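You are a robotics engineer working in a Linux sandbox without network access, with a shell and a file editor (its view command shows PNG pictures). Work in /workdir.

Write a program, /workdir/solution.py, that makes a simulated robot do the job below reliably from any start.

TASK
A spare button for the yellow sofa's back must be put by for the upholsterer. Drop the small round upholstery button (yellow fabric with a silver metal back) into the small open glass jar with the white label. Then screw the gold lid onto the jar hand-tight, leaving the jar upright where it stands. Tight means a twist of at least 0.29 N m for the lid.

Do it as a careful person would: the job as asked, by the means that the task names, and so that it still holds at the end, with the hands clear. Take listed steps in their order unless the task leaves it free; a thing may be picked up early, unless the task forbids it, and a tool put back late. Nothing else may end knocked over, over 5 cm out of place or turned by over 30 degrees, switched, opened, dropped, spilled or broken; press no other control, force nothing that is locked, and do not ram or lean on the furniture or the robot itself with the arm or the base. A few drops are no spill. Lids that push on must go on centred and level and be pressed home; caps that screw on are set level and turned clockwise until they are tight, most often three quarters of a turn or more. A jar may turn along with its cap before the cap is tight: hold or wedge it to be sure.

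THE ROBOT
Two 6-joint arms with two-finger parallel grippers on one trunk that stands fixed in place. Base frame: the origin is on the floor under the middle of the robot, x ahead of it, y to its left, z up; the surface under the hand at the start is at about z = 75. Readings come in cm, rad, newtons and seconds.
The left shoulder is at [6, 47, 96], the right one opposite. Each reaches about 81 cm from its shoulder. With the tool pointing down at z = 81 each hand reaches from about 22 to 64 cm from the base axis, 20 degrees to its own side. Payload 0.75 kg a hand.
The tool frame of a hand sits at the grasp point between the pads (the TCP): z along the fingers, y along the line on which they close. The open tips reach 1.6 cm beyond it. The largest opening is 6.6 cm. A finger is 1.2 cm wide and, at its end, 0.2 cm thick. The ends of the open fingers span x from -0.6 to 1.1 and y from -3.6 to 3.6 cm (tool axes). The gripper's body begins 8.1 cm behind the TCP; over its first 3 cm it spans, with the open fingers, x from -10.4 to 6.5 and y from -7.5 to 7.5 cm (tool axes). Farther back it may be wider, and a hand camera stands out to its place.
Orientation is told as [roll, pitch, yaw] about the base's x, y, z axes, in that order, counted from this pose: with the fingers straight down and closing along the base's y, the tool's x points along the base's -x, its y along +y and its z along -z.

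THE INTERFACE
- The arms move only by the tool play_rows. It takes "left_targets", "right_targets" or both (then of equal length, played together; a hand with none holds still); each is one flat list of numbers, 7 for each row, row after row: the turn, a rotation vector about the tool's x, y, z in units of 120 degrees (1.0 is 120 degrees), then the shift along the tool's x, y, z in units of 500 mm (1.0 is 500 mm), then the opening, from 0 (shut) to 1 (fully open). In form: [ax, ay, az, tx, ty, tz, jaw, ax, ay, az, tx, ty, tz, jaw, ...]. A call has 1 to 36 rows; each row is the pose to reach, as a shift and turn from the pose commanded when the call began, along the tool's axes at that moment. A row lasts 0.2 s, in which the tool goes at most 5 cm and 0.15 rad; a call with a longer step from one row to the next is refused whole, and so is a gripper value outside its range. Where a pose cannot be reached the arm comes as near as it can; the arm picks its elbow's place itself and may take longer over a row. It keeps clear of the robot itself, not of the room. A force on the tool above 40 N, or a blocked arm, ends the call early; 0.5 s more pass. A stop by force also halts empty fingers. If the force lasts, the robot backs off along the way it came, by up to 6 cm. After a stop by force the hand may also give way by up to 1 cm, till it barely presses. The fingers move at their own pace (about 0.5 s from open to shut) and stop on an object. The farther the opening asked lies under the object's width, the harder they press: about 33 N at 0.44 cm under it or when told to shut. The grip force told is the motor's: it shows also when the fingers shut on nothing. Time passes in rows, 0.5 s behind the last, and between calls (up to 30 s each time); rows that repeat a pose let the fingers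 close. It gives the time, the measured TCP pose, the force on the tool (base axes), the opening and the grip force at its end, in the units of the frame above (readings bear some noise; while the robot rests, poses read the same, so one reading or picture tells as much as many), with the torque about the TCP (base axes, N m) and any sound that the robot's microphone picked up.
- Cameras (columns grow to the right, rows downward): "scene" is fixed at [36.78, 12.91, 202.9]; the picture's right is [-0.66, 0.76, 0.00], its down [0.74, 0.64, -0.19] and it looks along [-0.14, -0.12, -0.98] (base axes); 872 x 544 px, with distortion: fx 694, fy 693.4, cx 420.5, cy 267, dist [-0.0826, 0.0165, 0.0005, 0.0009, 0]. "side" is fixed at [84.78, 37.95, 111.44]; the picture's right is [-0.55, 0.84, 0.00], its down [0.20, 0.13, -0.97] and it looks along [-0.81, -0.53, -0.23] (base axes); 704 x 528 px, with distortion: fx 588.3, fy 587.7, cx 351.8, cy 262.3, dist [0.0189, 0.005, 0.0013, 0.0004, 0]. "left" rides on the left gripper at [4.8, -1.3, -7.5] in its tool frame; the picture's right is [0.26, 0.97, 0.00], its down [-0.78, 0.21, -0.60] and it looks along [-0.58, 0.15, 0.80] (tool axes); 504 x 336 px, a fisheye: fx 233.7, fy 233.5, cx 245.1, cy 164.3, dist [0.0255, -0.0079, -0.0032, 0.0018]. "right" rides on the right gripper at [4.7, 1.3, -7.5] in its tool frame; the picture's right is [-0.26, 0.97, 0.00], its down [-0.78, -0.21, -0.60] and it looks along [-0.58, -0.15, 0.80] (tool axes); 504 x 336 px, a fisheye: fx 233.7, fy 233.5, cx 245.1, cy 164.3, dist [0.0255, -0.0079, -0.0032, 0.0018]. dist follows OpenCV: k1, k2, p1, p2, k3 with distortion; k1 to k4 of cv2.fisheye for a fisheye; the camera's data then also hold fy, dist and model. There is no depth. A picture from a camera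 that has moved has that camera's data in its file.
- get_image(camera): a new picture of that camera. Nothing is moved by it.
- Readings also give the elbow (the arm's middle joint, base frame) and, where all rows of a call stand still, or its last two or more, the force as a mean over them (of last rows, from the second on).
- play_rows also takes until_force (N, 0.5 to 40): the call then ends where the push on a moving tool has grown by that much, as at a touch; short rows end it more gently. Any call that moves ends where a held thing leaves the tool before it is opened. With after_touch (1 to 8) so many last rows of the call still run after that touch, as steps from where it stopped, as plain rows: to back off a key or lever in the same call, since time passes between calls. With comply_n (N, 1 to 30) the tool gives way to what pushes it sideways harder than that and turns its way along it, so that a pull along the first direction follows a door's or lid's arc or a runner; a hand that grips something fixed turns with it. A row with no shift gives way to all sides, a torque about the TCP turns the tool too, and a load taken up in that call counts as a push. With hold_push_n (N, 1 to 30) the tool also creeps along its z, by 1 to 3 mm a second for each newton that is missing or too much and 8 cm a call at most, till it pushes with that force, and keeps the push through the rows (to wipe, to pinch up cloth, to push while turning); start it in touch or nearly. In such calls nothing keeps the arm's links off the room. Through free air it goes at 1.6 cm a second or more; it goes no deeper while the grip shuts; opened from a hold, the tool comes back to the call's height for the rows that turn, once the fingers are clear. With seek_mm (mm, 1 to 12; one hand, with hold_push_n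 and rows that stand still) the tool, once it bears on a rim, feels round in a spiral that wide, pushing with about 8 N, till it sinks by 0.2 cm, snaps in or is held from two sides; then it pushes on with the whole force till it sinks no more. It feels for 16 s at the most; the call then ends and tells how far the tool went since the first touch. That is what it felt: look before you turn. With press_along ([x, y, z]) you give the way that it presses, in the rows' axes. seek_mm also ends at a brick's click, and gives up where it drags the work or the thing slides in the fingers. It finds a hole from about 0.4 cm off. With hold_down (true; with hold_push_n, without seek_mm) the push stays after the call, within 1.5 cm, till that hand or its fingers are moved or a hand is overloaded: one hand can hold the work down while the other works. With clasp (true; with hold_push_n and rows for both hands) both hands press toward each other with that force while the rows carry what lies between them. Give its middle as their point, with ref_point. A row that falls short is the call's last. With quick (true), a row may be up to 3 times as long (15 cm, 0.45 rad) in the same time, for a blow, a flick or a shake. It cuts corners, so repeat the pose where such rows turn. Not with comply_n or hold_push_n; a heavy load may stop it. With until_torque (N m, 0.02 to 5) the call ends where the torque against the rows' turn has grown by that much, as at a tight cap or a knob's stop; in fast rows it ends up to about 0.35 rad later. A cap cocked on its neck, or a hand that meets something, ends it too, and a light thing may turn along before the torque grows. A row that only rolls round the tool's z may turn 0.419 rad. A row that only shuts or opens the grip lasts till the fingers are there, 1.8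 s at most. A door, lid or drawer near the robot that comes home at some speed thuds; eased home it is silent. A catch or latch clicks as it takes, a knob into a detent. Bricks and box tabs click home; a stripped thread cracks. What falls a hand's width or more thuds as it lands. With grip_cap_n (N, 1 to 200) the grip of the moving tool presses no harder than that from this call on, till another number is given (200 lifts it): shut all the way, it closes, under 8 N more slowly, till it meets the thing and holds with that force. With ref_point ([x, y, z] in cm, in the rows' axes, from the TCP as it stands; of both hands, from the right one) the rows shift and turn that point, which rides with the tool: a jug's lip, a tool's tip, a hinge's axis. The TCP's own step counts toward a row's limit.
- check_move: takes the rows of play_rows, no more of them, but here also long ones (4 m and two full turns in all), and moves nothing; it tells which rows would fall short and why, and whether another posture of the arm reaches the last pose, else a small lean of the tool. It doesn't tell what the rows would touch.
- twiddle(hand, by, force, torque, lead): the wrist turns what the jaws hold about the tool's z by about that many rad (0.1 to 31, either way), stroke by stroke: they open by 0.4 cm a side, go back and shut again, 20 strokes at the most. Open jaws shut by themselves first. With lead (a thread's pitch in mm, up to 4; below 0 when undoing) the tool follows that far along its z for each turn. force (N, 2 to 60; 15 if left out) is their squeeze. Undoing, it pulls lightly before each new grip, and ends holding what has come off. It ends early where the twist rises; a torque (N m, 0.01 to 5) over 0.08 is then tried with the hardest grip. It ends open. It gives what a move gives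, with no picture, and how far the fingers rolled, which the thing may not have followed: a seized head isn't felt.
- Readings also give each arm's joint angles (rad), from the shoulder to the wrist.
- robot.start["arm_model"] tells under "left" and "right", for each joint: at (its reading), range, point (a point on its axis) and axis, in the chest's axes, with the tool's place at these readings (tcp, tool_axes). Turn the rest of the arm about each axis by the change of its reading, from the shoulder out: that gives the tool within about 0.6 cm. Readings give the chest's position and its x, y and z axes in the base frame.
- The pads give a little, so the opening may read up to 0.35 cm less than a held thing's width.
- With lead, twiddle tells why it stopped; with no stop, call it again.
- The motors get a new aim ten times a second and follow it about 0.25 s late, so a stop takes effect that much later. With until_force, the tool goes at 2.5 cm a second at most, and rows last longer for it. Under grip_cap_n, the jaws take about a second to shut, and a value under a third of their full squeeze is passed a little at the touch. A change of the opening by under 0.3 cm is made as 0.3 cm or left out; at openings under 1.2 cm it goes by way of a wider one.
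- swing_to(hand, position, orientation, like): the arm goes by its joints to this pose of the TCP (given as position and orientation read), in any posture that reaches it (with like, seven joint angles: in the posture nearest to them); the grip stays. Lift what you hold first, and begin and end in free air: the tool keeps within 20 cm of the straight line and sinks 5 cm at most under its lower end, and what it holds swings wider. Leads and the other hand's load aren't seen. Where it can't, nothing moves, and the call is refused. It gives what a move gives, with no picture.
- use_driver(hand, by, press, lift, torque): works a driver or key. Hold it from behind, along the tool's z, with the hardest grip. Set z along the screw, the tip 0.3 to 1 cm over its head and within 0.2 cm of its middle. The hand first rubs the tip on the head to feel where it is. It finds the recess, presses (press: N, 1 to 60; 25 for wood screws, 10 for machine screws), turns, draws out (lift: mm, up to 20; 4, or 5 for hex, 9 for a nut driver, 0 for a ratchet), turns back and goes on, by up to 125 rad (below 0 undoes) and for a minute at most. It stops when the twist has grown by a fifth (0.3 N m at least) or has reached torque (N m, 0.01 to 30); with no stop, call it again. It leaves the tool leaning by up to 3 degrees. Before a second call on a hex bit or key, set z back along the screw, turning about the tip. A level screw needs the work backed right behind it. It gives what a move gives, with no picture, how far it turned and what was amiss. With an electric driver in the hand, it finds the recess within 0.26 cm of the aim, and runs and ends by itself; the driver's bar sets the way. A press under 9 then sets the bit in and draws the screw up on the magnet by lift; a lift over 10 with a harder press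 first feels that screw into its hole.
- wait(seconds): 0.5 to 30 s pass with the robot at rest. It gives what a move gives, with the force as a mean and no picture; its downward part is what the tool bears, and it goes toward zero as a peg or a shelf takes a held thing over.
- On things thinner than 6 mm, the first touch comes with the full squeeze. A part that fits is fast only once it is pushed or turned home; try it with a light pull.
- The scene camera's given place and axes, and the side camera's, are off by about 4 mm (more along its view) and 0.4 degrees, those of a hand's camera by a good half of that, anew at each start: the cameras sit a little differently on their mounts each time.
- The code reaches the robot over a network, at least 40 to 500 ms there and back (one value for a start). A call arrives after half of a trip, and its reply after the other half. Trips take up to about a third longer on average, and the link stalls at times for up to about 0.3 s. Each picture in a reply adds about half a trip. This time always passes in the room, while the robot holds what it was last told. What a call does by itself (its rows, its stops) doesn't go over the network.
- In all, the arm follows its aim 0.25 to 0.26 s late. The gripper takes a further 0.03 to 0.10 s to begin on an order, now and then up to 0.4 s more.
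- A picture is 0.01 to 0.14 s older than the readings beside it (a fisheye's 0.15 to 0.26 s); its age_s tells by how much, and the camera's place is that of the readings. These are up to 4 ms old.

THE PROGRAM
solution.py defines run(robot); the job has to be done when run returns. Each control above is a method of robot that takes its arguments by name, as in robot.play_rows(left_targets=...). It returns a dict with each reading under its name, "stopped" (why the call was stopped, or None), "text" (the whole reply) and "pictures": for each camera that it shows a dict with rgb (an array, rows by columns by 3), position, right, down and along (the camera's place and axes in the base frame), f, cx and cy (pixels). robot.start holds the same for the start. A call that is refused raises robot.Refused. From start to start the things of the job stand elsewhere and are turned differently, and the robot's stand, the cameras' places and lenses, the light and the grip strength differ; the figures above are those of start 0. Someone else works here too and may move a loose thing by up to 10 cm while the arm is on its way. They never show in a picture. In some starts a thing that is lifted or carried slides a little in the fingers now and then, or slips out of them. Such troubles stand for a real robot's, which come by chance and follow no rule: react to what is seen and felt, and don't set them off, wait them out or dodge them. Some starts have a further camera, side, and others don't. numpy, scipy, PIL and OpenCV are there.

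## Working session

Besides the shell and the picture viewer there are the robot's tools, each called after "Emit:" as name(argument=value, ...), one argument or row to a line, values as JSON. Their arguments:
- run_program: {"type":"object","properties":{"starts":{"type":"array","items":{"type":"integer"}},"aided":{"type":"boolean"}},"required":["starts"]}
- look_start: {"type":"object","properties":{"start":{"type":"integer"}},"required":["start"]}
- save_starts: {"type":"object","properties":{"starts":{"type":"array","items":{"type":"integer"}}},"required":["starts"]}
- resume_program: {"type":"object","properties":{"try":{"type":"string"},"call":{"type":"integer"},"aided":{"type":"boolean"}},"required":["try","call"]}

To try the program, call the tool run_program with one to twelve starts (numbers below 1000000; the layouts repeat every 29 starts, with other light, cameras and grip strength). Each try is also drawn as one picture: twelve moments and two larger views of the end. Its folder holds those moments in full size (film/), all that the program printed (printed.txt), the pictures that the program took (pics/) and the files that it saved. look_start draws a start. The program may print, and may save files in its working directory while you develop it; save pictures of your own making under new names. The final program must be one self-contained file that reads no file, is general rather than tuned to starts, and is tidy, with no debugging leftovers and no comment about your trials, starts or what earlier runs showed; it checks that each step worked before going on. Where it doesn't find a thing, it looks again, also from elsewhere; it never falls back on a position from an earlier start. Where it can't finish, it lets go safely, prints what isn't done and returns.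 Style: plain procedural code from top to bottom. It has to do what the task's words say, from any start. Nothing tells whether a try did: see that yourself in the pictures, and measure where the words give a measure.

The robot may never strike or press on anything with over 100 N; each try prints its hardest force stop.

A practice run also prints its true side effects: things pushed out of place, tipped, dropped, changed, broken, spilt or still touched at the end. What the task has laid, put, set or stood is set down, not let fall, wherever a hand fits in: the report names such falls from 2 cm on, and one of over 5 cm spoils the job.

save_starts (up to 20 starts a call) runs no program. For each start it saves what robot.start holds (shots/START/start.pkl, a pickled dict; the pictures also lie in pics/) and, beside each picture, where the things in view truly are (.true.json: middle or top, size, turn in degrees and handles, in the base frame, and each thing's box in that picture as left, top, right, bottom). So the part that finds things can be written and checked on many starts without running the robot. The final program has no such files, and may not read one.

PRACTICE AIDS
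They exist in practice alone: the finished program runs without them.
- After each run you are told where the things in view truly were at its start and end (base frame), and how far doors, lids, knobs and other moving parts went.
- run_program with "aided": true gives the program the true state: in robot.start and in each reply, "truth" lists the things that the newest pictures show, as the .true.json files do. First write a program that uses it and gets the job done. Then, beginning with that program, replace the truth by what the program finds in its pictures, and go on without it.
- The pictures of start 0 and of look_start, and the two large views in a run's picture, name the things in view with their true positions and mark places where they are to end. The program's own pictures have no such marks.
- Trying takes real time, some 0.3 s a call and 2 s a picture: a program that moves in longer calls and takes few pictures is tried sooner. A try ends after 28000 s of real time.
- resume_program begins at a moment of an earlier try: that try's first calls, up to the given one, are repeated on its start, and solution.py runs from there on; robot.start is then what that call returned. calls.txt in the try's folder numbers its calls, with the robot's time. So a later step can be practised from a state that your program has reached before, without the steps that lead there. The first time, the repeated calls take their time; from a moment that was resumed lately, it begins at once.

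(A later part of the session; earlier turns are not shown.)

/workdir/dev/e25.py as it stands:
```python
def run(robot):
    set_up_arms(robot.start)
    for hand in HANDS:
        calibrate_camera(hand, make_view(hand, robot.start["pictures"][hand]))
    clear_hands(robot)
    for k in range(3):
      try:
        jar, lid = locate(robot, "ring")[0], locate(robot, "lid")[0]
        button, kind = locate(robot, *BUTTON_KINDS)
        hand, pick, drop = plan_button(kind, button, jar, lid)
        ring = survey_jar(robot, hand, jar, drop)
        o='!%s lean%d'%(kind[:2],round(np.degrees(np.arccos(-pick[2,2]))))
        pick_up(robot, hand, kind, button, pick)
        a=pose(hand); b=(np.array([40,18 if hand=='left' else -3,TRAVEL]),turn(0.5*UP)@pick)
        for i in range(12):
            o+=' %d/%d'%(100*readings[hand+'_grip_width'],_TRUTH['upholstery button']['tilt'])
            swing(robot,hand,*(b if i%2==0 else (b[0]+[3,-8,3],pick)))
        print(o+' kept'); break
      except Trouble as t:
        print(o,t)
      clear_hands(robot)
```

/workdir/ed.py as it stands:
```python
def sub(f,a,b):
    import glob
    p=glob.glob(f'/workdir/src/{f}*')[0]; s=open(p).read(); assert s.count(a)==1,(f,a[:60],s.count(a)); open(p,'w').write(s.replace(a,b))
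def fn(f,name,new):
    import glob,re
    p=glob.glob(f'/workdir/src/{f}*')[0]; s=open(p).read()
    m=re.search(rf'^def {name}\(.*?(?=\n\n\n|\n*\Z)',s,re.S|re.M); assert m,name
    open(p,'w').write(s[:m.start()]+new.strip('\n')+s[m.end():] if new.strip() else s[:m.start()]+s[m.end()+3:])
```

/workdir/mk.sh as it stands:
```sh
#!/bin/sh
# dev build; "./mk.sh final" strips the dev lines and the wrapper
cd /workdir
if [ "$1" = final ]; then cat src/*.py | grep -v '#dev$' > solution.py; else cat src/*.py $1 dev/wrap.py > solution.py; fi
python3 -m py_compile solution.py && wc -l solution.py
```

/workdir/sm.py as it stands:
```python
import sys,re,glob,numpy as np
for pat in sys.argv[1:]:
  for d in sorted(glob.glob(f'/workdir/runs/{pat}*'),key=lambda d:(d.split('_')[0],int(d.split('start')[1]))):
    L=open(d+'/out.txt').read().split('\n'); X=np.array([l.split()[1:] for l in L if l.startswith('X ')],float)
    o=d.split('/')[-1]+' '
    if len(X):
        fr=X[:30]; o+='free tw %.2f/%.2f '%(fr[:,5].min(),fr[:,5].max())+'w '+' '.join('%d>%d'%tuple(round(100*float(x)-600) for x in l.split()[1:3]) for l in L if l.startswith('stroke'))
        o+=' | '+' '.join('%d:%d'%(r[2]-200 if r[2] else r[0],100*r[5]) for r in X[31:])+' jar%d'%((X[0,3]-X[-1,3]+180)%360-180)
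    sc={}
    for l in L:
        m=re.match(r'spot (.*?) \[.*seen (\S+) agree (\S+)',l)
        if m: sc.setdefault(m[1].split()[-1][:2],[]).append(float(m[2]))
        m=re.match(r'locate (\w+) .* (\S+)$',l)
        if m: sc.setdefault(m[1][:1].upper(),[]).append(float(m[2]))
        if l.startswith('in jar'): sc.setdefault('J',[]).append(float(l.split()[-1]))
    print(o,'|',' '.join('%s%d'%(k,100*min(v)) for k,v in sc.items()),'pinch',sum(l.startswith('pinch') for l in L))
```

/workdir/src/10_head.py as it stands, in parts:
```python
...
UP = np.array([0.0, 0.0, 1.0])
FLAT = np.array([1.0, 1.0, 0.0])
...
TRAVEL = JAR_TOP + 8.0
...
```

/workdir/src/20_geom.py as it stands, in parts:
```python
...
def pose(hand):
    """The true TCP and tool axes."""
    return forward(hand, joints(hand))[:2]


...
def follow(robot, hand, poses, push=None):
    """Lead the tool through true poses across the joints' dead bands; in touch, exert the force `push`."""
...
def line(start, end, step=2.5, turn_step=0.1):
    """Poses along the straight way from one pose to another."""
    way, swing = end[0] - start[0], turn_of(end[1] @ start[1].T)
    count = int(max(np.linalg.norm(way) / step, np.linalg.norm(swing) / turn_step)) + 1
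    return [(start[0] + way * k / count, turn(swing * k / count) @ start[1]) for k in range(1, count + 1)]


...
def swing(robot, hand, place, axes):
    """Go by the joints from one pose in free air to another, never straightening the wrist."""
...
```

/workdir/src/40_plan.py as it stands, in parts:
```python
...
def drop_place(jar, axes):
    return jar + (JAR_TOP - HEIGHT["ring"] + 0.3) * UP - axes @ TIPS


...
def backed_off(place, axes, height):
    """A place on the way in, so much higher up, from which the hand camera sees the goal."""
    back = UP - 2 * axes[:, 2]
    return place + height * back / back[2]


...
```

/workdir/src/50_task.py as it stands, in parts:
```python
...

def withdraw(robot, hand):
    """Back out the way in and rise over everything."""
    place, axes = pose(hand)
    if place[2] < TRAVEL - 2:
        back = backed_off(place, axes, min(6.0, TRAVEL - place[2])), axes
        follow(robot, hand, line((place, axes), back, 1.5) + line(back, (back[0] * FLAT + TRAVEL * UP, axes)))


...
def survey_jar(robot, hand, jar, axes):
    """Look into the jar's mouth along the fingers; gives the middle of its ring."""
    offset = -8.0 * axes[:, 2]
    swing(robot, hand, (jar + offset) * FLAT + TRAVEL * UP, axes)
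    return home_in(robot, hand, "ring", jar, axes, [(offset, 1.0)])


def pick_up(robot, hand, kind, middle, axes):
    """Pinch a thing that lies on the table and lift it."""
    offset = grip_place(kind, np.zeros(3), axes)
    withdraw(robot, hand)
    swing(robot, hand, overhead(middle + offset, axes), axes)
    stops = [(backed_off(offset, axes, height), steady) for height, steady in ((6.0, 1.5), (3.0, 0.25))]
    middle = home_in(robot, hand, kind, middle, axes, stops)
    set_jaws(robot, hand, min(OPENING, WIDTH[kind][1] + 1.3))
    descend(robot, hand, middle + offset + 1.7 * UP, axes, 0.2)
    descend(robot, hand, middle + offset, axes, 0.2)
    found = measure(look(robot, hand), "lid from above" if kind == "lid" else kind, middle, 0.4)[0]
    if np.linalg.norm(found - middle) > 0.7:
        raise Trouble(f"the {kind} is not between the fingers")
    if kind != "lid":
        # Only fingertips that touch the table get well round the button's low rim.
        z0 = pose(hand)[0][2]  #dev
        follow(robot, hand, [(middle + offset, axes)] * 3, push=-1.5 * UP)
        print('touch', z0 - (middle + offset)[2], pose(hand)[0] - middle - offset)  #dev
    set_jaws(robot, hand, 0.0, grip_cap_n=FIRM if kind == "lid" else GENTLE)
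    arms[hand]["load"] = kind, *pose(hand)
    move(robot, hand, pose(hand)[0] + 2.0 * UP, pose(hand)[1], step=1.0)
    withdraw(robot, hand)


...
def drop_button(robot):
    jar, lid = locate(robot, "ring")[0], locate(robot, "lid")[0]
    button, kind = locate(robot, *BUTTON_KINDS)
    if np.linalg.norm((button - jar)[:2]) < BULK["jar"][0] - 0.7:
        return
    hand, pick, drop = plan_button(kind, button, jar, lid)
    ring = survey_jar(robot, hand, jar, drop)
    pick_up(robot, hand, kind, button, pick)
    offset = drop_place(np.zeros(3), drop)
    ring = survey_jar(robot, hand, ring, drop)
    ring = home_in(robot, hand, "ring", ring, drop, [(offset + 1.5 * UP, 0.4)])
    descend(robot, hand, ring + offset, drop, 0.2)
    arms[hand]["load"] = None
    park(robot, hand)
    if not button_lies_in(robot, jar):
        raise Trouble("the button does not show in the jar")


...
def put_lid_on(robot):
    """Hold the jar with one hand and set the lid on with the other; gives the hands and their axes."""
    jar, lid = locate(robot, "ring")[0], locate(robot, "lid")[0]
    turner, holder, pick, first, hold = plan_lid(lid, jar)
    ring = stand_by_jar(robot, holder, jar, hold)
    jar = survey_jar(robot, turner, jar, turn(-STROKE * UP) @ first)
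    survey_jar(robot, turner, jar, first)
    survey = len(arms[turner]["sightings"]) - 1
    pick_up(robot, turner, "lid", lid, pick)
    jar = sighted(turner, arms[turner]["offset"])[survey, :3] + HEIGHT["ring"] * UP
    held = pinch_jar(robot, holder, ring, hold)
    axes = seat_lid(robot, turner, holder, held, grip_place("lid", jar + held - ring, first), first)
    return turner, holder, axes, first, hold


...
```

Emit:
run_program(
  starts=[62,73,58,70,45,54],
  aided=true,
)

```text
start 62: the program ran to its end; ended at 56 s after 37 calls; force stops 0; side effects: button is still touched; picture: runs/043_start62/film.png
truly, at the start (base frame, cm): upholstery button middle [43.8, 10.3, 75.8], turned 86.0 degrees; button jar middle [39.2, -4.8, 79.6], turned 99.0 degrees; lid middle [30.0, -12.0, 75.7], turned -90.0 degrees; spare sofa leg middle [55.0, -6.0, 87.9], turned -86.0 degrees; spare corner block middle [55.0, -6.0, 76.9], turned -86.0 degrees; armrest cover middle [58.0, -33.4, 76.5], its own corners [[45.6, -17.7, 76.5], [45.7, -47.1, 76.5], [68.4, -48.1, 76.9], [68.4, -18.9, 76.6]], 100% lying open; pressing board middle [57.8, -33.0, 75.7], turned -90.0 degrees; fabric swatch middle [54.6, 12.9, 75.1], its own corners [[48.4, 19.7, 75.2], [47.8, 6.8, 75.1], [60.7, 6.1, 75.1], [61.3, 19.1, 75.1]], 100% lying open
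truly, at the end (base frame, cm): upholstery button middle [42.9, 10.2, 94.1], turned 85.0 degrees; button jar middle [39.2, -4.8, 79.6], turned 99.0 degrees; spare sofa leg middle [55.0, -6.0, 87.9], turned -86.0 degrees; fabric swatch middle [54.6, 12.9, 75.1], its own corners [[48.4, 19.7, 75.2], [47.8, 6.8, 75.1], [60.7, 6.1, 75.1], [61.3, 19.1, 75.1]], 100% lying open; spare corner block middle [55.0, -6.0, 76.9], turned -86.0 degrees; fabric swatch middle [54.6, 28.9, 75.1], its own corners [[47.9, 35.3, 75.1], [48.3, 22.4, 75.1], [61.2, 22.6, 75.1], [60.8, 35.5, 75.1]], 100% lying open; lid middle [30.0, -12.0, 75.7], turned -90.0 degrees; scrubbing brush middle [69.0, 30.3, 79.2], turned -94.0 degrees; armrest cover middle [58.0, -33.4, 76.5], its own corners [[45.6, -17.7, 76.5], [45.7, -47.1, 76.5], [68.4, -48.1, 76.9], [68.4, -18.9, 76.6]], 100% lying open; pressing board middle [57.8, -33.0, 75.7], turned -90.0 degrees; dial middle [80.0, 18.0, 79.8], turned to 0.0 degrees (shut 0.0, open 355.0); fabric swatch middle [54.6, 44.9, 75.1], its own corners [[48.6, 52.0, 75.1], [47.6, 39.0, 75.1], [60.5, 37.9, 75.1], [61.5, 50.8, 75.2]], 100% lying open; kitchen timer middle [80.0, 18.0, 76.7], turned -90.0 degrees
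truly, parts that move: iron heat dial turns from 0 (shut) to 270 (open) degrees: 0 at the start, 0 to 0 on the way, 0 at the end; dial turns from 0 (shut) to 355 (open) degrees: 0 at the start, 0 to 0 on the way, 0 at the end; sticky lint roll turns from 0 (shut) to 360 (open) degrees: -0 at the start, -0 to -0 on the way, -0 at the end
!bu lean25 219/1 219/0 219/0 219/0 219/0 219/1 219/0 219/1 219/0 219/1 219/0 219/1 kept

start 73: the program ran to its end; ended at 59 s after 36 calls; force stops 0; side effects: button is still touched; picture: runs/043_start73/film.png
truly, at the start (base frame, cm): upholstery button middle [37.4, 5.6, 75.8], turned 82.0 degrees; button jar middle [46.0, 1.9, 79.6], turned 76.0 degrees; lid middle [40.0, -12.0, 75.7], turned -90.0 degrees; spare sofa leg middle [65.0, -6.0, 87.9], turned -86.0 degrees; fabric swatch middle [64.6, 12.9, 75.1], its own corners [[58.4, 19.7, 75.2], [57.8, 6.8, 75.1], [70.7, 6.1, 75.1], [71.3, 19.0, 75.1]], 100% lying open
truly, at the end (base frame, cm): upholstery button middle [42.6, 10.4, 94.2], turned 81.0 degrees; button jar middle [46.0, 1.9, 79.6], turned 76.0 degrees; spare sofa leg middle [65.0, -6.0, 87.9], turned -86.0 degrees; lid middle [40.0, -12.0, 75.7], turned -90.0 degrees; fabric swatch middle [64.6, 12.9, 75.1], its own corners [[58.4, 19.7, 75.2], [57.8, 6.8, 75.1], [70.7, 6.1, 75.1], [71.3, 19.0, 75.1]], 100% lying open; spare corner block middle [65.0, -6.0, 76.9], turned -86.0 degrees; fabric swatch middle [64.6, 28.9, 75.1], its own corners [[57.9, 35.3, 75.1], [58.3, 22.4, 75.1], [71.2, 22.6, 75.1], [70.8, 35.5, 75.1]], 100% lying open; scrubbing brush middle [79.0, 30.3, 79.2], turned -94.0 degrees
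truly, parts that move: sewing drawer slides from 0 (shut) to 320 (open) mm: 0 at the start, 0 to 0 on the way, 0 at the end
!bu lean25 217/2 217/2 217/1 217/2 217/1 217/2 217/1 217/2 217/1 217/2 217/1 217/2 kept

start 58: the program ran to its end; ended at 115 s after 67 calls; force stops 0; side effects: button is still touched; picture: runs/043_start58/film.png
truly, at the start (base frame, cm): upholstery button middle [34.4, 15.3, 75.8], turned -17.0 degrees; button jar middle [36.0, 1.7, 79.6], turned -120.0 degrees; lid middle [35.0, -17.0, 75.7], turned -90.0 degrees; spare sofa leg middle [60.0, -11.0, 87.9], turned -86.0 degrees; spare corner block middle [60.0, -11.0, 76.9], turned -86.0 degrees; fabric swatch middle [59.6, 23.9, 75.1], its own corners [[52.9, 30.3, 75.1], [53.3, 17.4, 75.1], [66.2, 17.6, 75.1], [65.8, 30.5, 75.1]], 100% lying open; fabric swatch middle [59.6, 7.9, 75.1], its own corners [[53.4, 14.8, 75.2], [52.8, 1.8, 75.1], [65.7, 1.1, 75.1], [66.3, 14.1, 75.1]], 100% lying open
truly, at the end (base frame, cm): upholstery button middle [42.8, 10.9, 93.7], turned 149.0 degrees; button jar middle [36.0, 1.7, 79.6], turned -120.0 degrees; fabric swatch middle [59.6, 7.9, 75.1], its own corners [[53.4, 14.8, 75.2], [52.8, 1.8, 75.1], [65.7, 1.1, 75.1], [66.3, 14.1, 75.1]], 100% lying open; spare sofa leg middle [60.0, -11.0, 87.9], turned -86.0 degrees; fabric swatch middle [59.6, 23.9, 75.1], its own corners [[52.9, 30.3, 75.1], [53.3, 17.4, 75.1], [66.2, 17.6, 75.1], [65.8, 30.5, 75.1]], 100% lying open; spare corner block middle [60.0, -11.0, 76.9], turned -86.0 degrees; sewing drawer middle [47.0, 19.7, 63.7], slid to 0.0 (shut 0.0, open 32.0); lid middle [35.0, -17.0, 75.7], turned -90.0 degrees; scrubbing brush middle [74.0, 25.3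, 79.2], turned -94.0 degrees; fabric swatch middle [59.6, 39.9, 75.1], its own corners [[53.6, 47.0, 75.1], [52.6, 34.1, 75.1], [65.5, 32.9, 75.1], [66.5, 45.8, 75.2]], 100% lying open; armrest cover middle [63.0, -38.4, 76.5], its own corners [[50.6, -22.7, 76.5], [50.7, -52.1, 76.5], [73.4, -53.1, 76.9], [73.4, -23.9, 76.6]], 100% lying open; pressing board middle [62.8, -38.0, 75.7], turned -90.0 degrees; dial middle [85.0, 13.0, 79.8], turned to 0.0 degrees (shut 0.0, open 355.0)
truly, parts that move: sewing drawer slides from 0 (shut) to 320 (open) mm: 0 at the start, 0 to 0 on the way, 0 at the end; sticky lint roll turns from 0 (shut) to 360 (open) degrees: -0 at the start, -0 to -0 on the way, -0 at the end; dial turns from 0 (shut) to 355 (open) degrees: 0 at the start, 0 to 0 on the way, 0 at the end
!bu lean15 218/11 218/10 208/20 208/20 208/20 the button is not in the fingers
!fa lean15 195/147 195/146 150/114 150/114 150/114 150/114 150/114 154/114 147/112 150/112 150/112 150/112 kept

start 70: the program ran to its end; ended at 73 s after 38 calls; force stops 0; side effects: button is still touched; picture: runs/043_start70/film.png
truly, at the start (base frame, cm): upholstery button middle [30.1, 7.6, 75.8], turned -164.0 degrees; button jar middle [33.3, -2.3, 79.6], turned -22.0 degrees; lid middle [40.0, -17.0, 75.7], turned -90.0 degrees; spare sofa leg middle [65.0, -11.0, 87.9], turned -86.0 degrees; fabric swatch middle [64.6, 7.9, 75.1], its own corners [[58.4, 14.7, 75.2], [57.8, 1.8, 75.1], [70.7, 1.1, 75.1], [71.3, 14.0, 75.1]], 100% lying open; fabric swatch middle [64.6, 23.9, 75.1], its own corners [[57.9, 30.3, 75.1], [58.3, 17.4, 75.1], [71.2, 17.6, 75.1], [70.8, 30.5, 75.1]], 100% lying open; sewing drawer middle [52.0, 19.7,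 63.7], slid to 0.0 (shut 0.0, open 32.0); spare corner block middle [65.0, -11.0, 76.9], turned -86.0 degrees
truly, at the end (base frame, cm): upholstery button middle [43.8, 9.7, 94.3], turned -163.0 degrees; button jar middle [33.3, -2.3, 79.6], turned -22.0 degrees; fabric swatch middle [64.6, 7.9, 75.1], its own corners [[58.4, 14.7, 75.2], [57.8, 1.8, 75.1], [70.7, 1.1, 75.1], [71.3, 14.0, 75.1]], 100% lying open; spare sofa leg middle [65.0, -11.0, 87.9], turned -86.0 degrees; fabric swatch middle [64.6, 23.9, 75.1], its own corners [[57.9, 30.3, 75.1], [58.3, 17.4, 75.1], [71.2, 17.6, 75.1], [70.8, 30.5, 75.1]], 100% lying open; lid middle [40.0, -17.0, 75.7], turned -90.0 degrees; sewing drawer middle [52.0, 19.7, 63.7], slid to 0.0 (shut 0.0, open 32.0); spare corner block middle [65.0, -11.0, 76.9], turned -86.0 degrees; fabric swatch middle [64.6, 39.9, 75.1], its own corners [[58.6, 47.0, 75.1], [57.6, 34.0, 75.1], [70.5, 32.9, 75.1], [71.5, 45.8, 75.2]], 100% lying open; scrubbing brush middle [79.0, 25.3, 79.2], turned -94.0 degrees
truly, parts that move: sewing drawer slides from 0 (shut) to 320 (open) mm: 0 at the start, 0 to 0 on the way, 0 at the end
!bu lean15 221/2 221/2 221/3 220/3 220/4 220/3 220/4 220/3 220/4 220/3 220/4 220/3 kept

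start 45: the program ran to its end; ended at 100 s after 51 calls; force stops 0; side effects: button is still touched; picture: runs/043_start45/film.png
truly, at the start (base frame, cm): upholstery button middle [37.7, 26.0, 75.8], turned -97.0 degrees; button jar middle [41.3, 8.6, 79.6], turned 37.0 degrees; lid middle [30.0, -7.0, 75.7], turned -90.0 degrees; spare sofa leg middle [55.0, -1.0, 87.9], turned -86.0 degrees; spare corner block middle [55.0, -1.0, 76.9], turned -86.0 degrees; fabric swatch middle [54.6, 17.9, 75.1], its own corners [[48.4, 24.7, 75.2], [47.8, 11.8, 75.1], [60.7, 11.1, 75.1], [61.3, 24.1, 75.1]], 100% lying open
truly, at the end (base frame, cm): upholstery button middle [42.2, 10.7, 94.2], turned -87.0 degrees; button jar middle [41.3, 8.6, 79.6], turned 37.0 degrees; spare sofa leg middle [55.0, -1.0, 87.9], turned -86.0 degrees; fabric swatch middle [54.6, 17.9, 75.1], its own corners [[48.4, 24.7, 75.2], [47.8, 11.8, 75.1], [60.7, 11.1, 75.1], [61.3, 24.1, 75.1]], 100% lying open; spare corner block middle [55.0, -1.0, 76.9], turned -86.0 degrees; lid middle [30.0, -7.0, 75.7], turned -90.0 degrees; fabric swatch middle [54.6, 33.9, 75.1], its own corners [[47.9, 40.3, 75.1], [48.3, 27.4, 75.1], [61.2, 27.6, 75.1], [60.8, 40.5, 75.1]], 100% lying open; iron heat dial middle [57.0, -63.5, 83.5], turned to 0.0 degrees (shut 0.0, open 270.0); armrest cover middle [58.0, -28.4, 76.5], its own corners [[45.6, -12.7, 76.5], [45.7, -42.1, 76.5], [68.4, -43.1, 76.9], [68.4, -13.9, 76.6]], 100% lying open; pressing board middle [57.8, -28.0, 75.7], turned -90.0 degrees; iron middle [57.0, -62.0, 83.2], turned -90.0 degrees; silicone iron rest middle [57.0, -62.0, 75.3], turned -90.0 degrees
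truly, parts that move: iron heat dial turns from 0 (shut) to 270 (open) degrees: 0 at the start, 0 to 0 on the way, 0 at the end; dial turns from 0 (shut) to 355 (open) degrees: 0 at the start, 0 to 0 on the way, 0 at the end; sticky lint roll turns from 0 (shut) to 360 (open) degrees: -0 at the start, -0 to -0 on the way, -0 at the end
!bu lean5 the button does not show where it should
!bu lean15 220/4 220/4 220/4 220/4 220/4 220/4 220/4 220/4 220/4 220/3 220/4 220/4 kept

start 54: the program ran to its end; ended at 66 s after 38 calls; force stops 0; side effects: button is still touched; picture: runs/043_start54/film.png
truly, at the start (base frame, cm): upholstery button middle [34.4, 18.8, 75.8], turned 49.0 degrees; button jar middle [39.3, -1.3, 79.6], turned 64.0 degrees; lid middle [35.0, -12.0, 75.7], turned -90.0 degrees; spare sofa leg middle [60.0, -6.0, 87.9], turned -86.0 degrees; spare corner block middle [60.0, -6.0, 76.9], turned -86.0 degrees
truly, at the end (base frame, cm): upholstery button middle [42.2, 9.0, 94.0], turned 50.0 degrees; button jar middle [39.3, -1.3, 79.6], turned 64.0 degrees; spare sofa leg middle [60.0, -6.0, 87.9], turned -86.0 degrees; fabric swatch middle [59.6, 12.9, 75.1], its own corners [[53.4, 19.8, 75.2], [52.8, 6.8, 75.1], [65.7, 6.1, 75.1], [66.3, 19.1, 75.1]], 100% lying open; lid middle [35.0, -12.0, 75.7], turned -90.0 degrees; spare corner block middle [60.0, -6.0, 76.9], turned -86.0 degrees; fabric swatch middle [59.6, 28.9, 75.1], its own corners [[52.9, 35.3, 75.1], [53.3, 22.4, 75.1], [66.2, 22.6, 75.1], [65.8, 35.5, 75.1]], 100% lying open; sewing drawer middle [47.0, 24.7, 63.7], slid to 0.0 (shut 0.0, open 32.0); scrubbing brush middle [74.0, 30.3, 79.2], turned -94.0 degrees; armrest cover middle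 [63.0, -33.4, 76.5], its own corners [[50.6, -17.7, 76.5], [50.7, -47.1, 76.5], [73.4, -48.1, 76.9], [73.4, -18.9, 76.6]], 100% lying open; pressing board middle [62.8, -33.0, 75.7], turned -90.0 degrees; linen drawer middle [47.0, -51.8, 63.7], slid to 0.0 (shut 0.0, open 32.0); fabric swatch middle [59.6, 44.9, 75.1], its own corners [[53.6, 52.0, 75.1], [52.6, 39.1, 75.1], [65.5, 37.9, 75.1], [66.5, 50.8, 75.2]], 100% lying open
truly, parts that move: linen drawer slides from 0 (shut) to 320 (open) mm: 0 at the start, 0 to 0 on the way, 0 at the end; sewing drawer slides from 0 (shut) to 320 (open) mm: 0 at the start, 0 to 0 on the way, 0 at the end
!bu lean25 218/2 218/3 218/2 218/2 218/2 218/3 218/2 218/3 218/2 218/2 218/2 218/2 kept
```

```bash
cd /workdir && python3 sm.py 041 | cut -c1-250; python3 - <<'E'
from ed import *
fn('50','withdraw','''
def withdraw(robot, hand, height=TRAVEL):
    """Back out the way in and rise to the height."""
    place, axes = pose(hand)
    if place[2] < height - 2:
        back = backed_off(place, axes, min(6.0, height - place[2])), axes
        follow(robot, hand, line((place, axes), back, 1.5) + line(back, (back[0] * FLAT + height * UP, axes)))
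''')
sub('50','''def pick_up(robot, hand, kind, middle, axes):
    """Pinch a thing that lies on the table and lift it."""''','''def pick_up(robot, hand, kind, middle, axes, lift_to):
    """Pinch a thing that lies on the table and lift it."""''')
sub('50','''pose(hand)[1], step=1.0)
    withdraw(robot, hand)
''','''pose(hand)[1], step=1.0)
    withdraw(robot, hand, lift_to)
''')
sub('50','''    pick_up(robot, hand, kind, button, pick)
    offset = drop_place(np.zeros(3), drop)
    ring = survey_jar(robot, hand, ring, drop)
''','''    offset = drop_place(np.zeros(3), drop)
    # Carried low, the button does not roll far if it slips out.
    over_jar = ring + offset + 2.8 * UP
    pick_up(robot, hand, kind, button, pick, over_jar[2])
    swing(robot, hand, over_jar, drop)
''')
sub('50','pick_up(robot, turner, "lid", lid, pick)','pick_up(robot, turner, "lid", lid, pick, TRAVEL)')
E
cat > dev/e20.py <<'E'
def put_lid_on(robot): raise KeyError
E
./mk.sh dev/e20.py
```

```text
041_start62 free tw -0.23/0.10 w 51>51 48>48 48>45 51>51 51>33 48>45 | 0:-3 0:0 0:18 0:30 0:38 0:33 0:49 jar0 | R96 L100 B98 ri63 bu92 J75 ab97 be99 to97 pinch 1
041_start63 free tw -0.15/0.18 w 50>50 50>50 50>50 50>50 50>50 | 0:2 0:16 0:16 0:46 0:48 0:89 jar0 | R91 L100 B100 ri59 bu98 J86 ab90 be95 to91 pinch 1
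041_start64 free tw -0.13/0.10 w 53>53 53>53 53>53 53>53 53>27 53>27 53>53 | 0:2 0:11 0:31 0:45 0:12 0:20 0:36 0:6 0:49 0:57 jar0 | R91 L100 B96 ri62 bu100 J100 ab84 be99 to79 pinch 1
041_start65 free tw -0.24/0.08 w 53>51 46>46 44>42 51>51 49>28 51>51 | 0:-2 0:15 0:25 0:32 0:45 0:0 0:66 jar0 | R55 L100 B90 ri61 bu28 J79 ab83 be89 to93 pinch 1
041_start66 free tw -0.29/0.09 w 51>48 45>45 51>51 48>48 45>9 51>51 | 0:2 0:12 0:22 0:32 0:35 0:40 0:42 jar0 | R90 L100 B99 ri65 bu82 J100 ab80 be86 to88 pinch 1
041_start67 free tw -0.20/0.07 w 52>52 52>52 52>52 52>52 52>41 | 0:0 0:11 0:27 0:45 0:55 0:59 jar0 | R77 L100 B100 ri62 bu97 J98 ab99 be97 to97 pinch 1
041_start68 free tw -0.13/0.10 w 52>52 52>52 48>48 48>48 48>40 | 0:-1 0:3 0:31 0:39 0:36 0:46 jar0 | R94 L100 B100 ri62 bu100 J95 ab99 be99 to68 pinch 1
041_start69 free tw -0.19/0.13 w 54>54 50>50 50>50 54>54 54>46 | 0:3 0:16 0:21 0:43 0:45 0:61 jar0 | R52 L100 B99 ri62 bu17 J70 ab87 be100 to97 pinch 1
041_start70  | R97 L100 B28 ri100 bu100 pinch 0
041_start71 free tw -0.22/0.09 w 48>48 48>48 48>48 48>48 48>50 | 0:-2 0:4 0:25 0:40 0:55 0:92 jar0 | R84 L100 B100 ri63 bu0 J80 ab81 be98 to100 pinch 1
041_start72 free tw -0.23/0.13 w 50>50 50>50 50>50 52>52 52>50 | 0:-7 0:10 0:21 0:41 0:53 0:73 jar0 | R82 L83 B100 ri63 bu100 J97 ab89 be99 to94 pinch 1
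041_start73 free tw -0.18/0.05 w 54>51 51>48 48>45 45>45 54>35 | 0:-2 0:3 0:12 0:34 0:45 0:46 jar0 | R83 L100 B100 ri59 bu97 J94 ab89 be98 to96 pinch 1
1039 solution.py
```

Emit:
run_program(
  starts=[57,56,60,64,69],
  aided=true,
)

```text
start 57: the program ran to its end; ended at 67 s after 37 calls; force stops 0; side effects: none; picture: runs/044_start57/film.png
truly, at the start (base frame, cm): upholstery button middle [42.5, -0.9, 75.8], turned -76.0 degrees; button jar middle [35.0, -3.2, 79.6], turned -23.0 degrees; lid middle [35.0, -17.0, 75.7], turned -90.0 degrees; spare sofa leg middle [60.0, -11.0, 87.9], turned -86.0 degrees; fabric swatch middle [59.6, 7.9, 75.1], its own corners [[53.4, 14.7, 75.2], [52.8, 1.8, 75.1], [65.7, 1.1, 75.1], [66.3, 14.0, 75.1]], 100% lying open
truly, at the end (base frame, cm): upholstery button middle [35.2, -2.6, 76.2], turned -54.0 degrees; button jar middle [35.0, -3.2, 79.6], turned -23.0 degrees; lid middle [35.0, -17.0, 75.7], turned -90.0 degrees; fabric swatch middle [59.6, 39.9, 75.1], its own corners [[53.6, 47.0, 75.1], [52.6, 34.0, 75.1], [65.5, 32.9, 75.1], [66.5, 45.8, 75.2]], 100% lying open; armrest cover middle [63.0, -38.4, 76.5], its own corners [[50.6, -22.7, 76.5], [50.7, -52.1, 76.5], [73.4, -53.1, 76.9], [73.4, -23.9, 76.6]], 100% lying open; fabric swatch middle [59.6, 55.9, 75.1], its own corners [[52.8, 62.2, 75.1], [53.4, 49.3, 75.1], [66.3, 49.7, 75.1], [65.7, 62.6, 75.1]], 100% lying open; pressing board middle [62.8, -38.0, 75.7], turned -90.0 degrees; fabric swatch middle [59.6, 23.9, 75.1], its own corners [[52.9, 30.3, 75.1], [53.3, 17.4, 75.1], [66.2, 17.6, 75.1], [65.8, 30.5, 75.1]], 100% lying open
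truly, parts that move: dial turns from 0 (shut) to 355 (open) degrees: 0 at the start, 0 to 0 on the way, 0 at the end
Traceback (most recent call last):
!EXC KeyError

start 56: the program ran to its end; ended at 112 s after 71 calls; force stops 0; side effects: none; picture: runs/044_start56/film.png
truly, at the start (base frame, cm): upholstery button middle [22.8, 1.4, 75.8], turned -135.0 degrees; button jar middle [42.8, 0.0, 79.6], turned 179.0 degrees; spare sofa leg middle [55.0, -11.0, 87.9], turned -86.0 degrees; armrest cover middle [58.0, -38.4, 76.5], its own corners [[45.6, -22.7, 76.5], [45.7, -52.1, 76.5], [68.4, -53.1, 76.9], [68.4, -23.9, 76.6]], 100% lying open; lid middle [30.0, -17.0, 75.7], turned -90.0 degrees; pressing board middle [57.8, -38.0, 75.7], turned -90.0 degrees; spare corner block middle [55.0, -11.0, 76.9], turned -86.0 degrees; fabric swatch middle [54.6, 7.9, 75.1], its own corners [[48.4, 14.7, 75.2], [47.8, 1.8, 75.1], [60.7, 1.1, 75.1], [61.3, 14.1, 75.1]], 100% lying open
truly, at the end (base frame, cm): upholstery button middle [42.5, 0.5, 76.2], turned -31.0 degrees; button jar middle [42.8, 0.0, 79.6], turned 179.0 degrees; lid middle [30.0, -17.0, 75.7], turned -90.0 degrees; fabric swatch middle [54.6, 39.9, 75.1], its own corners [[48.6, 47.0, 75.1], [47.6, 34.0, 75.1], [60.5, 32.9, 75.1], [61.5, 45.8, 75.2]], 100% lying open; armrest cover middle [58.0, -38.4, 76.5], its own corners [[45.6, -22.7, 76.5], [45.7, -52.1, 76.5], [68.4, -53.1, 76.9], [68.4, -23.9, 76.6]], 100% lying open; pressing board middle [57.8, -38.0, 75.7], turned -90.0 degrees; fabric swatch middle [54.6, 55.9, 75.1], its own corners [[47.8, 62.2, 75.1], [48.4, 49.3, 75.1], [61.3, 49.7, 75.1], [60.7, 62.6, 75.1]], 100% lying open; fabric swatch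 middle [54.6, 23.9, 75.1], its own corners [[47.9, 30.3, 75.1], [48.3, 17.4, 75.1], [61.2, 17.6, 75.1], [60.8, 30.5, 75.1]], 100% lying open; spare sofa leg middle [55.0, -11.0, 87.9], turned -86.0 degrees; sticky lint roll middle [66.3, 45.0, 77.6], turned to -0.0 degrees (shut 0.0, open 360.0)
truly, parts that move: sticky lint roll turns from 0 (shut) to 360 (open) degrees: -0 at the start, -0 to -0 on the way, -0 at the end; dial turns from 0 (shut) to 355 (open) degrees: 0 at the start, 0 to 0 on the way, 0 at the end
Trying again: the button is not in the fingers.
Traceback (most recent call last):
!EXC KeyError

start 60: the program ran to its end; ended at 63 s after 37 calls; force stops 0; side effects: none; picture: runs/044_start60/film.png
truly, at the start (base frame, cm): upholstery button middle [47.3, 1.8, 75.8], turned -8.0 degrees; button jar middle [35.5, 1.1, 79.6], turned -103.0 degrees; lid middle [40.0, -12.0, 75.7], turned -90.0 degrees; spare sofa leg middle [65.0, -6.0, 87.9], turned -86.0 degrees; fabric swatch middle [64.6, 12.9, 75.1], its own corners [[58.4, 19.8, 75.2], [57.8, 6.8, 75.1], [70.7, 6.1, 75.1], [71.3, 19.1, 75.1]], 100% lying open; spare corner block middle [65.0, -6.0, 76.9], turned -86.0 degrees; fabric swatch middle [64.6, 28.9, 75.1], its own corners [[57.9, 35.3, 75.1], [58.3, 22.4, 75.1], [71.2, 22.6, 75.1], [70.8, 35.5, 75.1]], 100% lying open; sewing drawer middle [52.0, 24.7, 63.7], slid to 0.0 (shut 0.0, open 32.0)
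truly, at the end (base frame, cm): upholstery button middle [35.3, 1.7, 76.2], turned 61.0 degrees; button jar middle [35.5, 1.1, 79.6], turned -103.0 degrees; lid middle [40.0, -12.0, 75.7], turned -90.0 degrees; fabric swatch middle [64.6, 44.9, 75.1], its own corners [[58.6, 52.0, 75.1], [57.6, 39.1, 75.1], [70.5, 37.9, 75.1], [71.5, 50.8, 75.2]], 100% lying open
truly, parts that move: sewing drawer slides from 0 (shut) to 320 (open) mm: 0 at the start, 0 to 0 on the way, 0 at the end; dial turns from 0 (shut) to 355 (open) degrees: 0 at the start, 0 to 0 on the way, 0 at the end
Traceback (most recent call last):
!EXC KeyError

start 64: the program ran to its end; ended at 79 s after 49 calls; force stops 0; side effects: none; picture: runs/044_start64/film.png
truly, at the start (base frame, cm): upholstery button middle [35.9, 10.7, 75.8], turned -115.0 degrees; button jar middle [25.7, 0.5, 79.6], turned -22.0 degrees; fabric swatch middle [47.2, 23.0, 75.1], its own corners [[37.9, 23.4, 75.2], [46.7, 13.9, 75.1], [56.3, 22.5, 75.1], [47.5, 32.1, 75.1]], 100% lying open; spare sofa leg middle [60.8, 9.9, 87.9], turned -41.0 degrees; fabric swatch middle [35.8, 34.3, 75.1], its own corners [[26.6, 34.1, 75.1], [36.0, 25.2, 75.1], [45.0, 34.5, 75.1], [35.6, 43.4, 75.1]], 100% lying open; scrubbing brush middle [45.0, 45.5, 79.2], turned -49.0 degrees; spare corner block middle [60.8, 9.9, 76.9], turned -41.0 degrees; lid middle [47.4, -12.0, 75.7], turned -45.0 degrees; fabric swatch middle [24.5, 45.6, 75.1], its own corners [[15.3, 46.4, 75.1], [23.7, 36.5, 75.1], [33.7, 44.8, 75.1], [25.2, 54.7, 75.2]], 100% lying open; dial middle [61.5, 44.5, 79.8], turned to 0.0 degrees (shut 0.0, open 355.0); kitchen timer middle [61.5, 44.5, 76.7], turned -45.0 degrees
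truly, at the end (base frame, cm): upholstery button middle [26.0, 0.9, 76.2], turned -108.0 degrees; button jar middle [25.7, 0.5, 79.6], turned -22.0 degrees; scrubbing brush middle [45.0, 45.5, 79.2], turned -49.0 degrees; fabric swatch middle [24.5, 45.6, 75.1], its own corners [[15.3, 46.4, 75.1], [23.7, 36.5, 75.1], [33.7, 44.8, 75.1], [25.2, 54.7, 75.2]], 100% lying open; fabric swatch middle [35.8, 34.3, 75.1], its own corners [[26.6, 34.1, 75.1], [36.0, 25.2, 75.1], [45.0, 34.5, 75.1], [35.6, 43.4, 75.1]], 100% lying open; sticky lint roll middle [29.2, 57.4, 77.6], turned to -0.0 degrees (shut 0.0, open 360.0); lint roller middle [25.4, 61.2, 77.6], turned -45.0 degrees; fabric swatch middle [13.2, 56.9, 75.1], its own corners [[4.0, 56.6, 75.1], [13.5, 47.8, 75.1], [22.4, 57.3, 75.1], [12.8, 66.0, 75.1]], 100% lying open; fabric swatch middle [47.2, 23.0, 75.1], its own corners [[37.9, 23.4, 75.2], [46.7, 13.9, 75.1], [56.3, 22.5, 75.1], [47.5, 32.1, 75.1]], 100% lying open; sponge middle [53.0, 57.3, 76.6]; dial middle [61.5, 44.5, 79.8], turned to 0.0 degrees (shut 0.0, open 355.0); kitchen timer middle [61.5, 44.5, 76.7], turned -45.0 degrees; fabric catalogue cover middle [34.4, 74.0, 77.6], turned to -0.0 degrees (shut 0.0, open 178.0); fabric catalogue middle [34.2, 73.8, 76.4], turned -48.0 degrees; lid middle [47.4, -12.0, 75.7], turned -45.0 degrees; sewing drawer middle [29.9, 22.5, 63.7], slid to 0.0 (shut 0.0, open 32.0)
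truly, parts that move: dial turns from 0 (shut) to 355 (open) degrees: 0 at the start, 0 to 0 on the way, 0 at the end; sticky lint roll turns from 0 (shut) to 360 (open) degrees: -0 at the start, -0 to -0 on the way, -0 at the end; fabric catalogue cover turns from 0 (shut) to 178 (open) degrees: -0 at the start, -0 to -0 on the way, -0 at the end; sewing drawer slides from 0 (shut) to 320 (open) mm: 0 at the start, 0 to 0 on the way, 0 at the end
Trying again: the button does not show where it should.
Traceback (most recent call last):
!EXC KeyError

start 69: the program ran to its end; ended at 74 s after 49 calls; force stops 0; side effects: none; picture: runs/044_start69/film.png
truly, at the start (base frame, cm): upholstery button middle [26.3, 4.0, 75.8], turned -128.0 degrees; button jar middle [45.9, -13.3, 79.6], turned 157.0 degrees; spare sofa leg middle [60.0, -11.0, 87.9], turned -86.0 degrees; lid middle [35.0, -17.0, 75.7], turned -90.0 degrees; armrest cover middle [63.0, -38.4, 76.5], its own corners [[50.6, -22.7, 76.5], [50.7, -52.1, 76.5], [73.4, -53.1, 76.9], [73.4, -23.9, 76.6]], 100% lying open; pressing board middle [62.8, -38.0, 75.7], turned -90.0 degrees; spare corner block middle [60.0, -11.0, 76.9], turned -86.0 degrees
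truly, at the end (base frame, cm): upholstery button middle [45.8, -13.4, 76.2], turned -171.0 degrees; button jar middle [45.9, -13.3, 79.6], turned 157.0 degrees; lid middle [35.0, -17.0, 75.7], turned -90.0 degrees; fabric swatch middle [59.6, 39.9, 75.1], its own corners [[53.6, 47.0, 75.1], [52.6, 34.1, 75.1], [65.5, 32.9, 75.1], [66.5, 45.8, 75.2]], 100% lying open; fabric swatch middle [59.6, 55.9, 75.1], its own corners [[52.8, 62.2, 75.1], [53.4, 49.3, 75.1], [66.3, 49.7, 75.1], [65.7, 62.6, 75.1]], 100% lying open; armrest cover middle [63.0, -38.4, 76.5], its own corners [[50.6, -22.7, 76.5], [50.7, -52.1, 76.5], [73.4, -53.1, 76.9], [73.4, -23.9, 76.6]], 100% lying open; pressing board middle [62.8, -38.0, 75.7], turned -90.0 degrees; fabric swatch middle [59.6, 23.9, 75.1], its own corners [[52.9, 30.3, 75.1], [53.3, 17.4, 75.1], [66.2, 17.6, 75.1], [65.8, 30.5, 75.1]], 100% lying open
Trying again: the button does not show where it should.
Traceback (most recent call last):
!EXC KeyError
```

```bash
cd /workdir && ./mk.sh final && wc -l solution.py && grep -n "truth\|#dev\|print(" solution.py; python -c "import ast;ast.parse(open('solution.py').read())"
```

```text
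982 solution.py
982 solution.py
952:                print(f"The {hand} hand is not clear: {trouble}.")
961:            print(f"Trying again: {trouble}.")
981:        print(f"Not done: {lacking} ({trouble}).")
```

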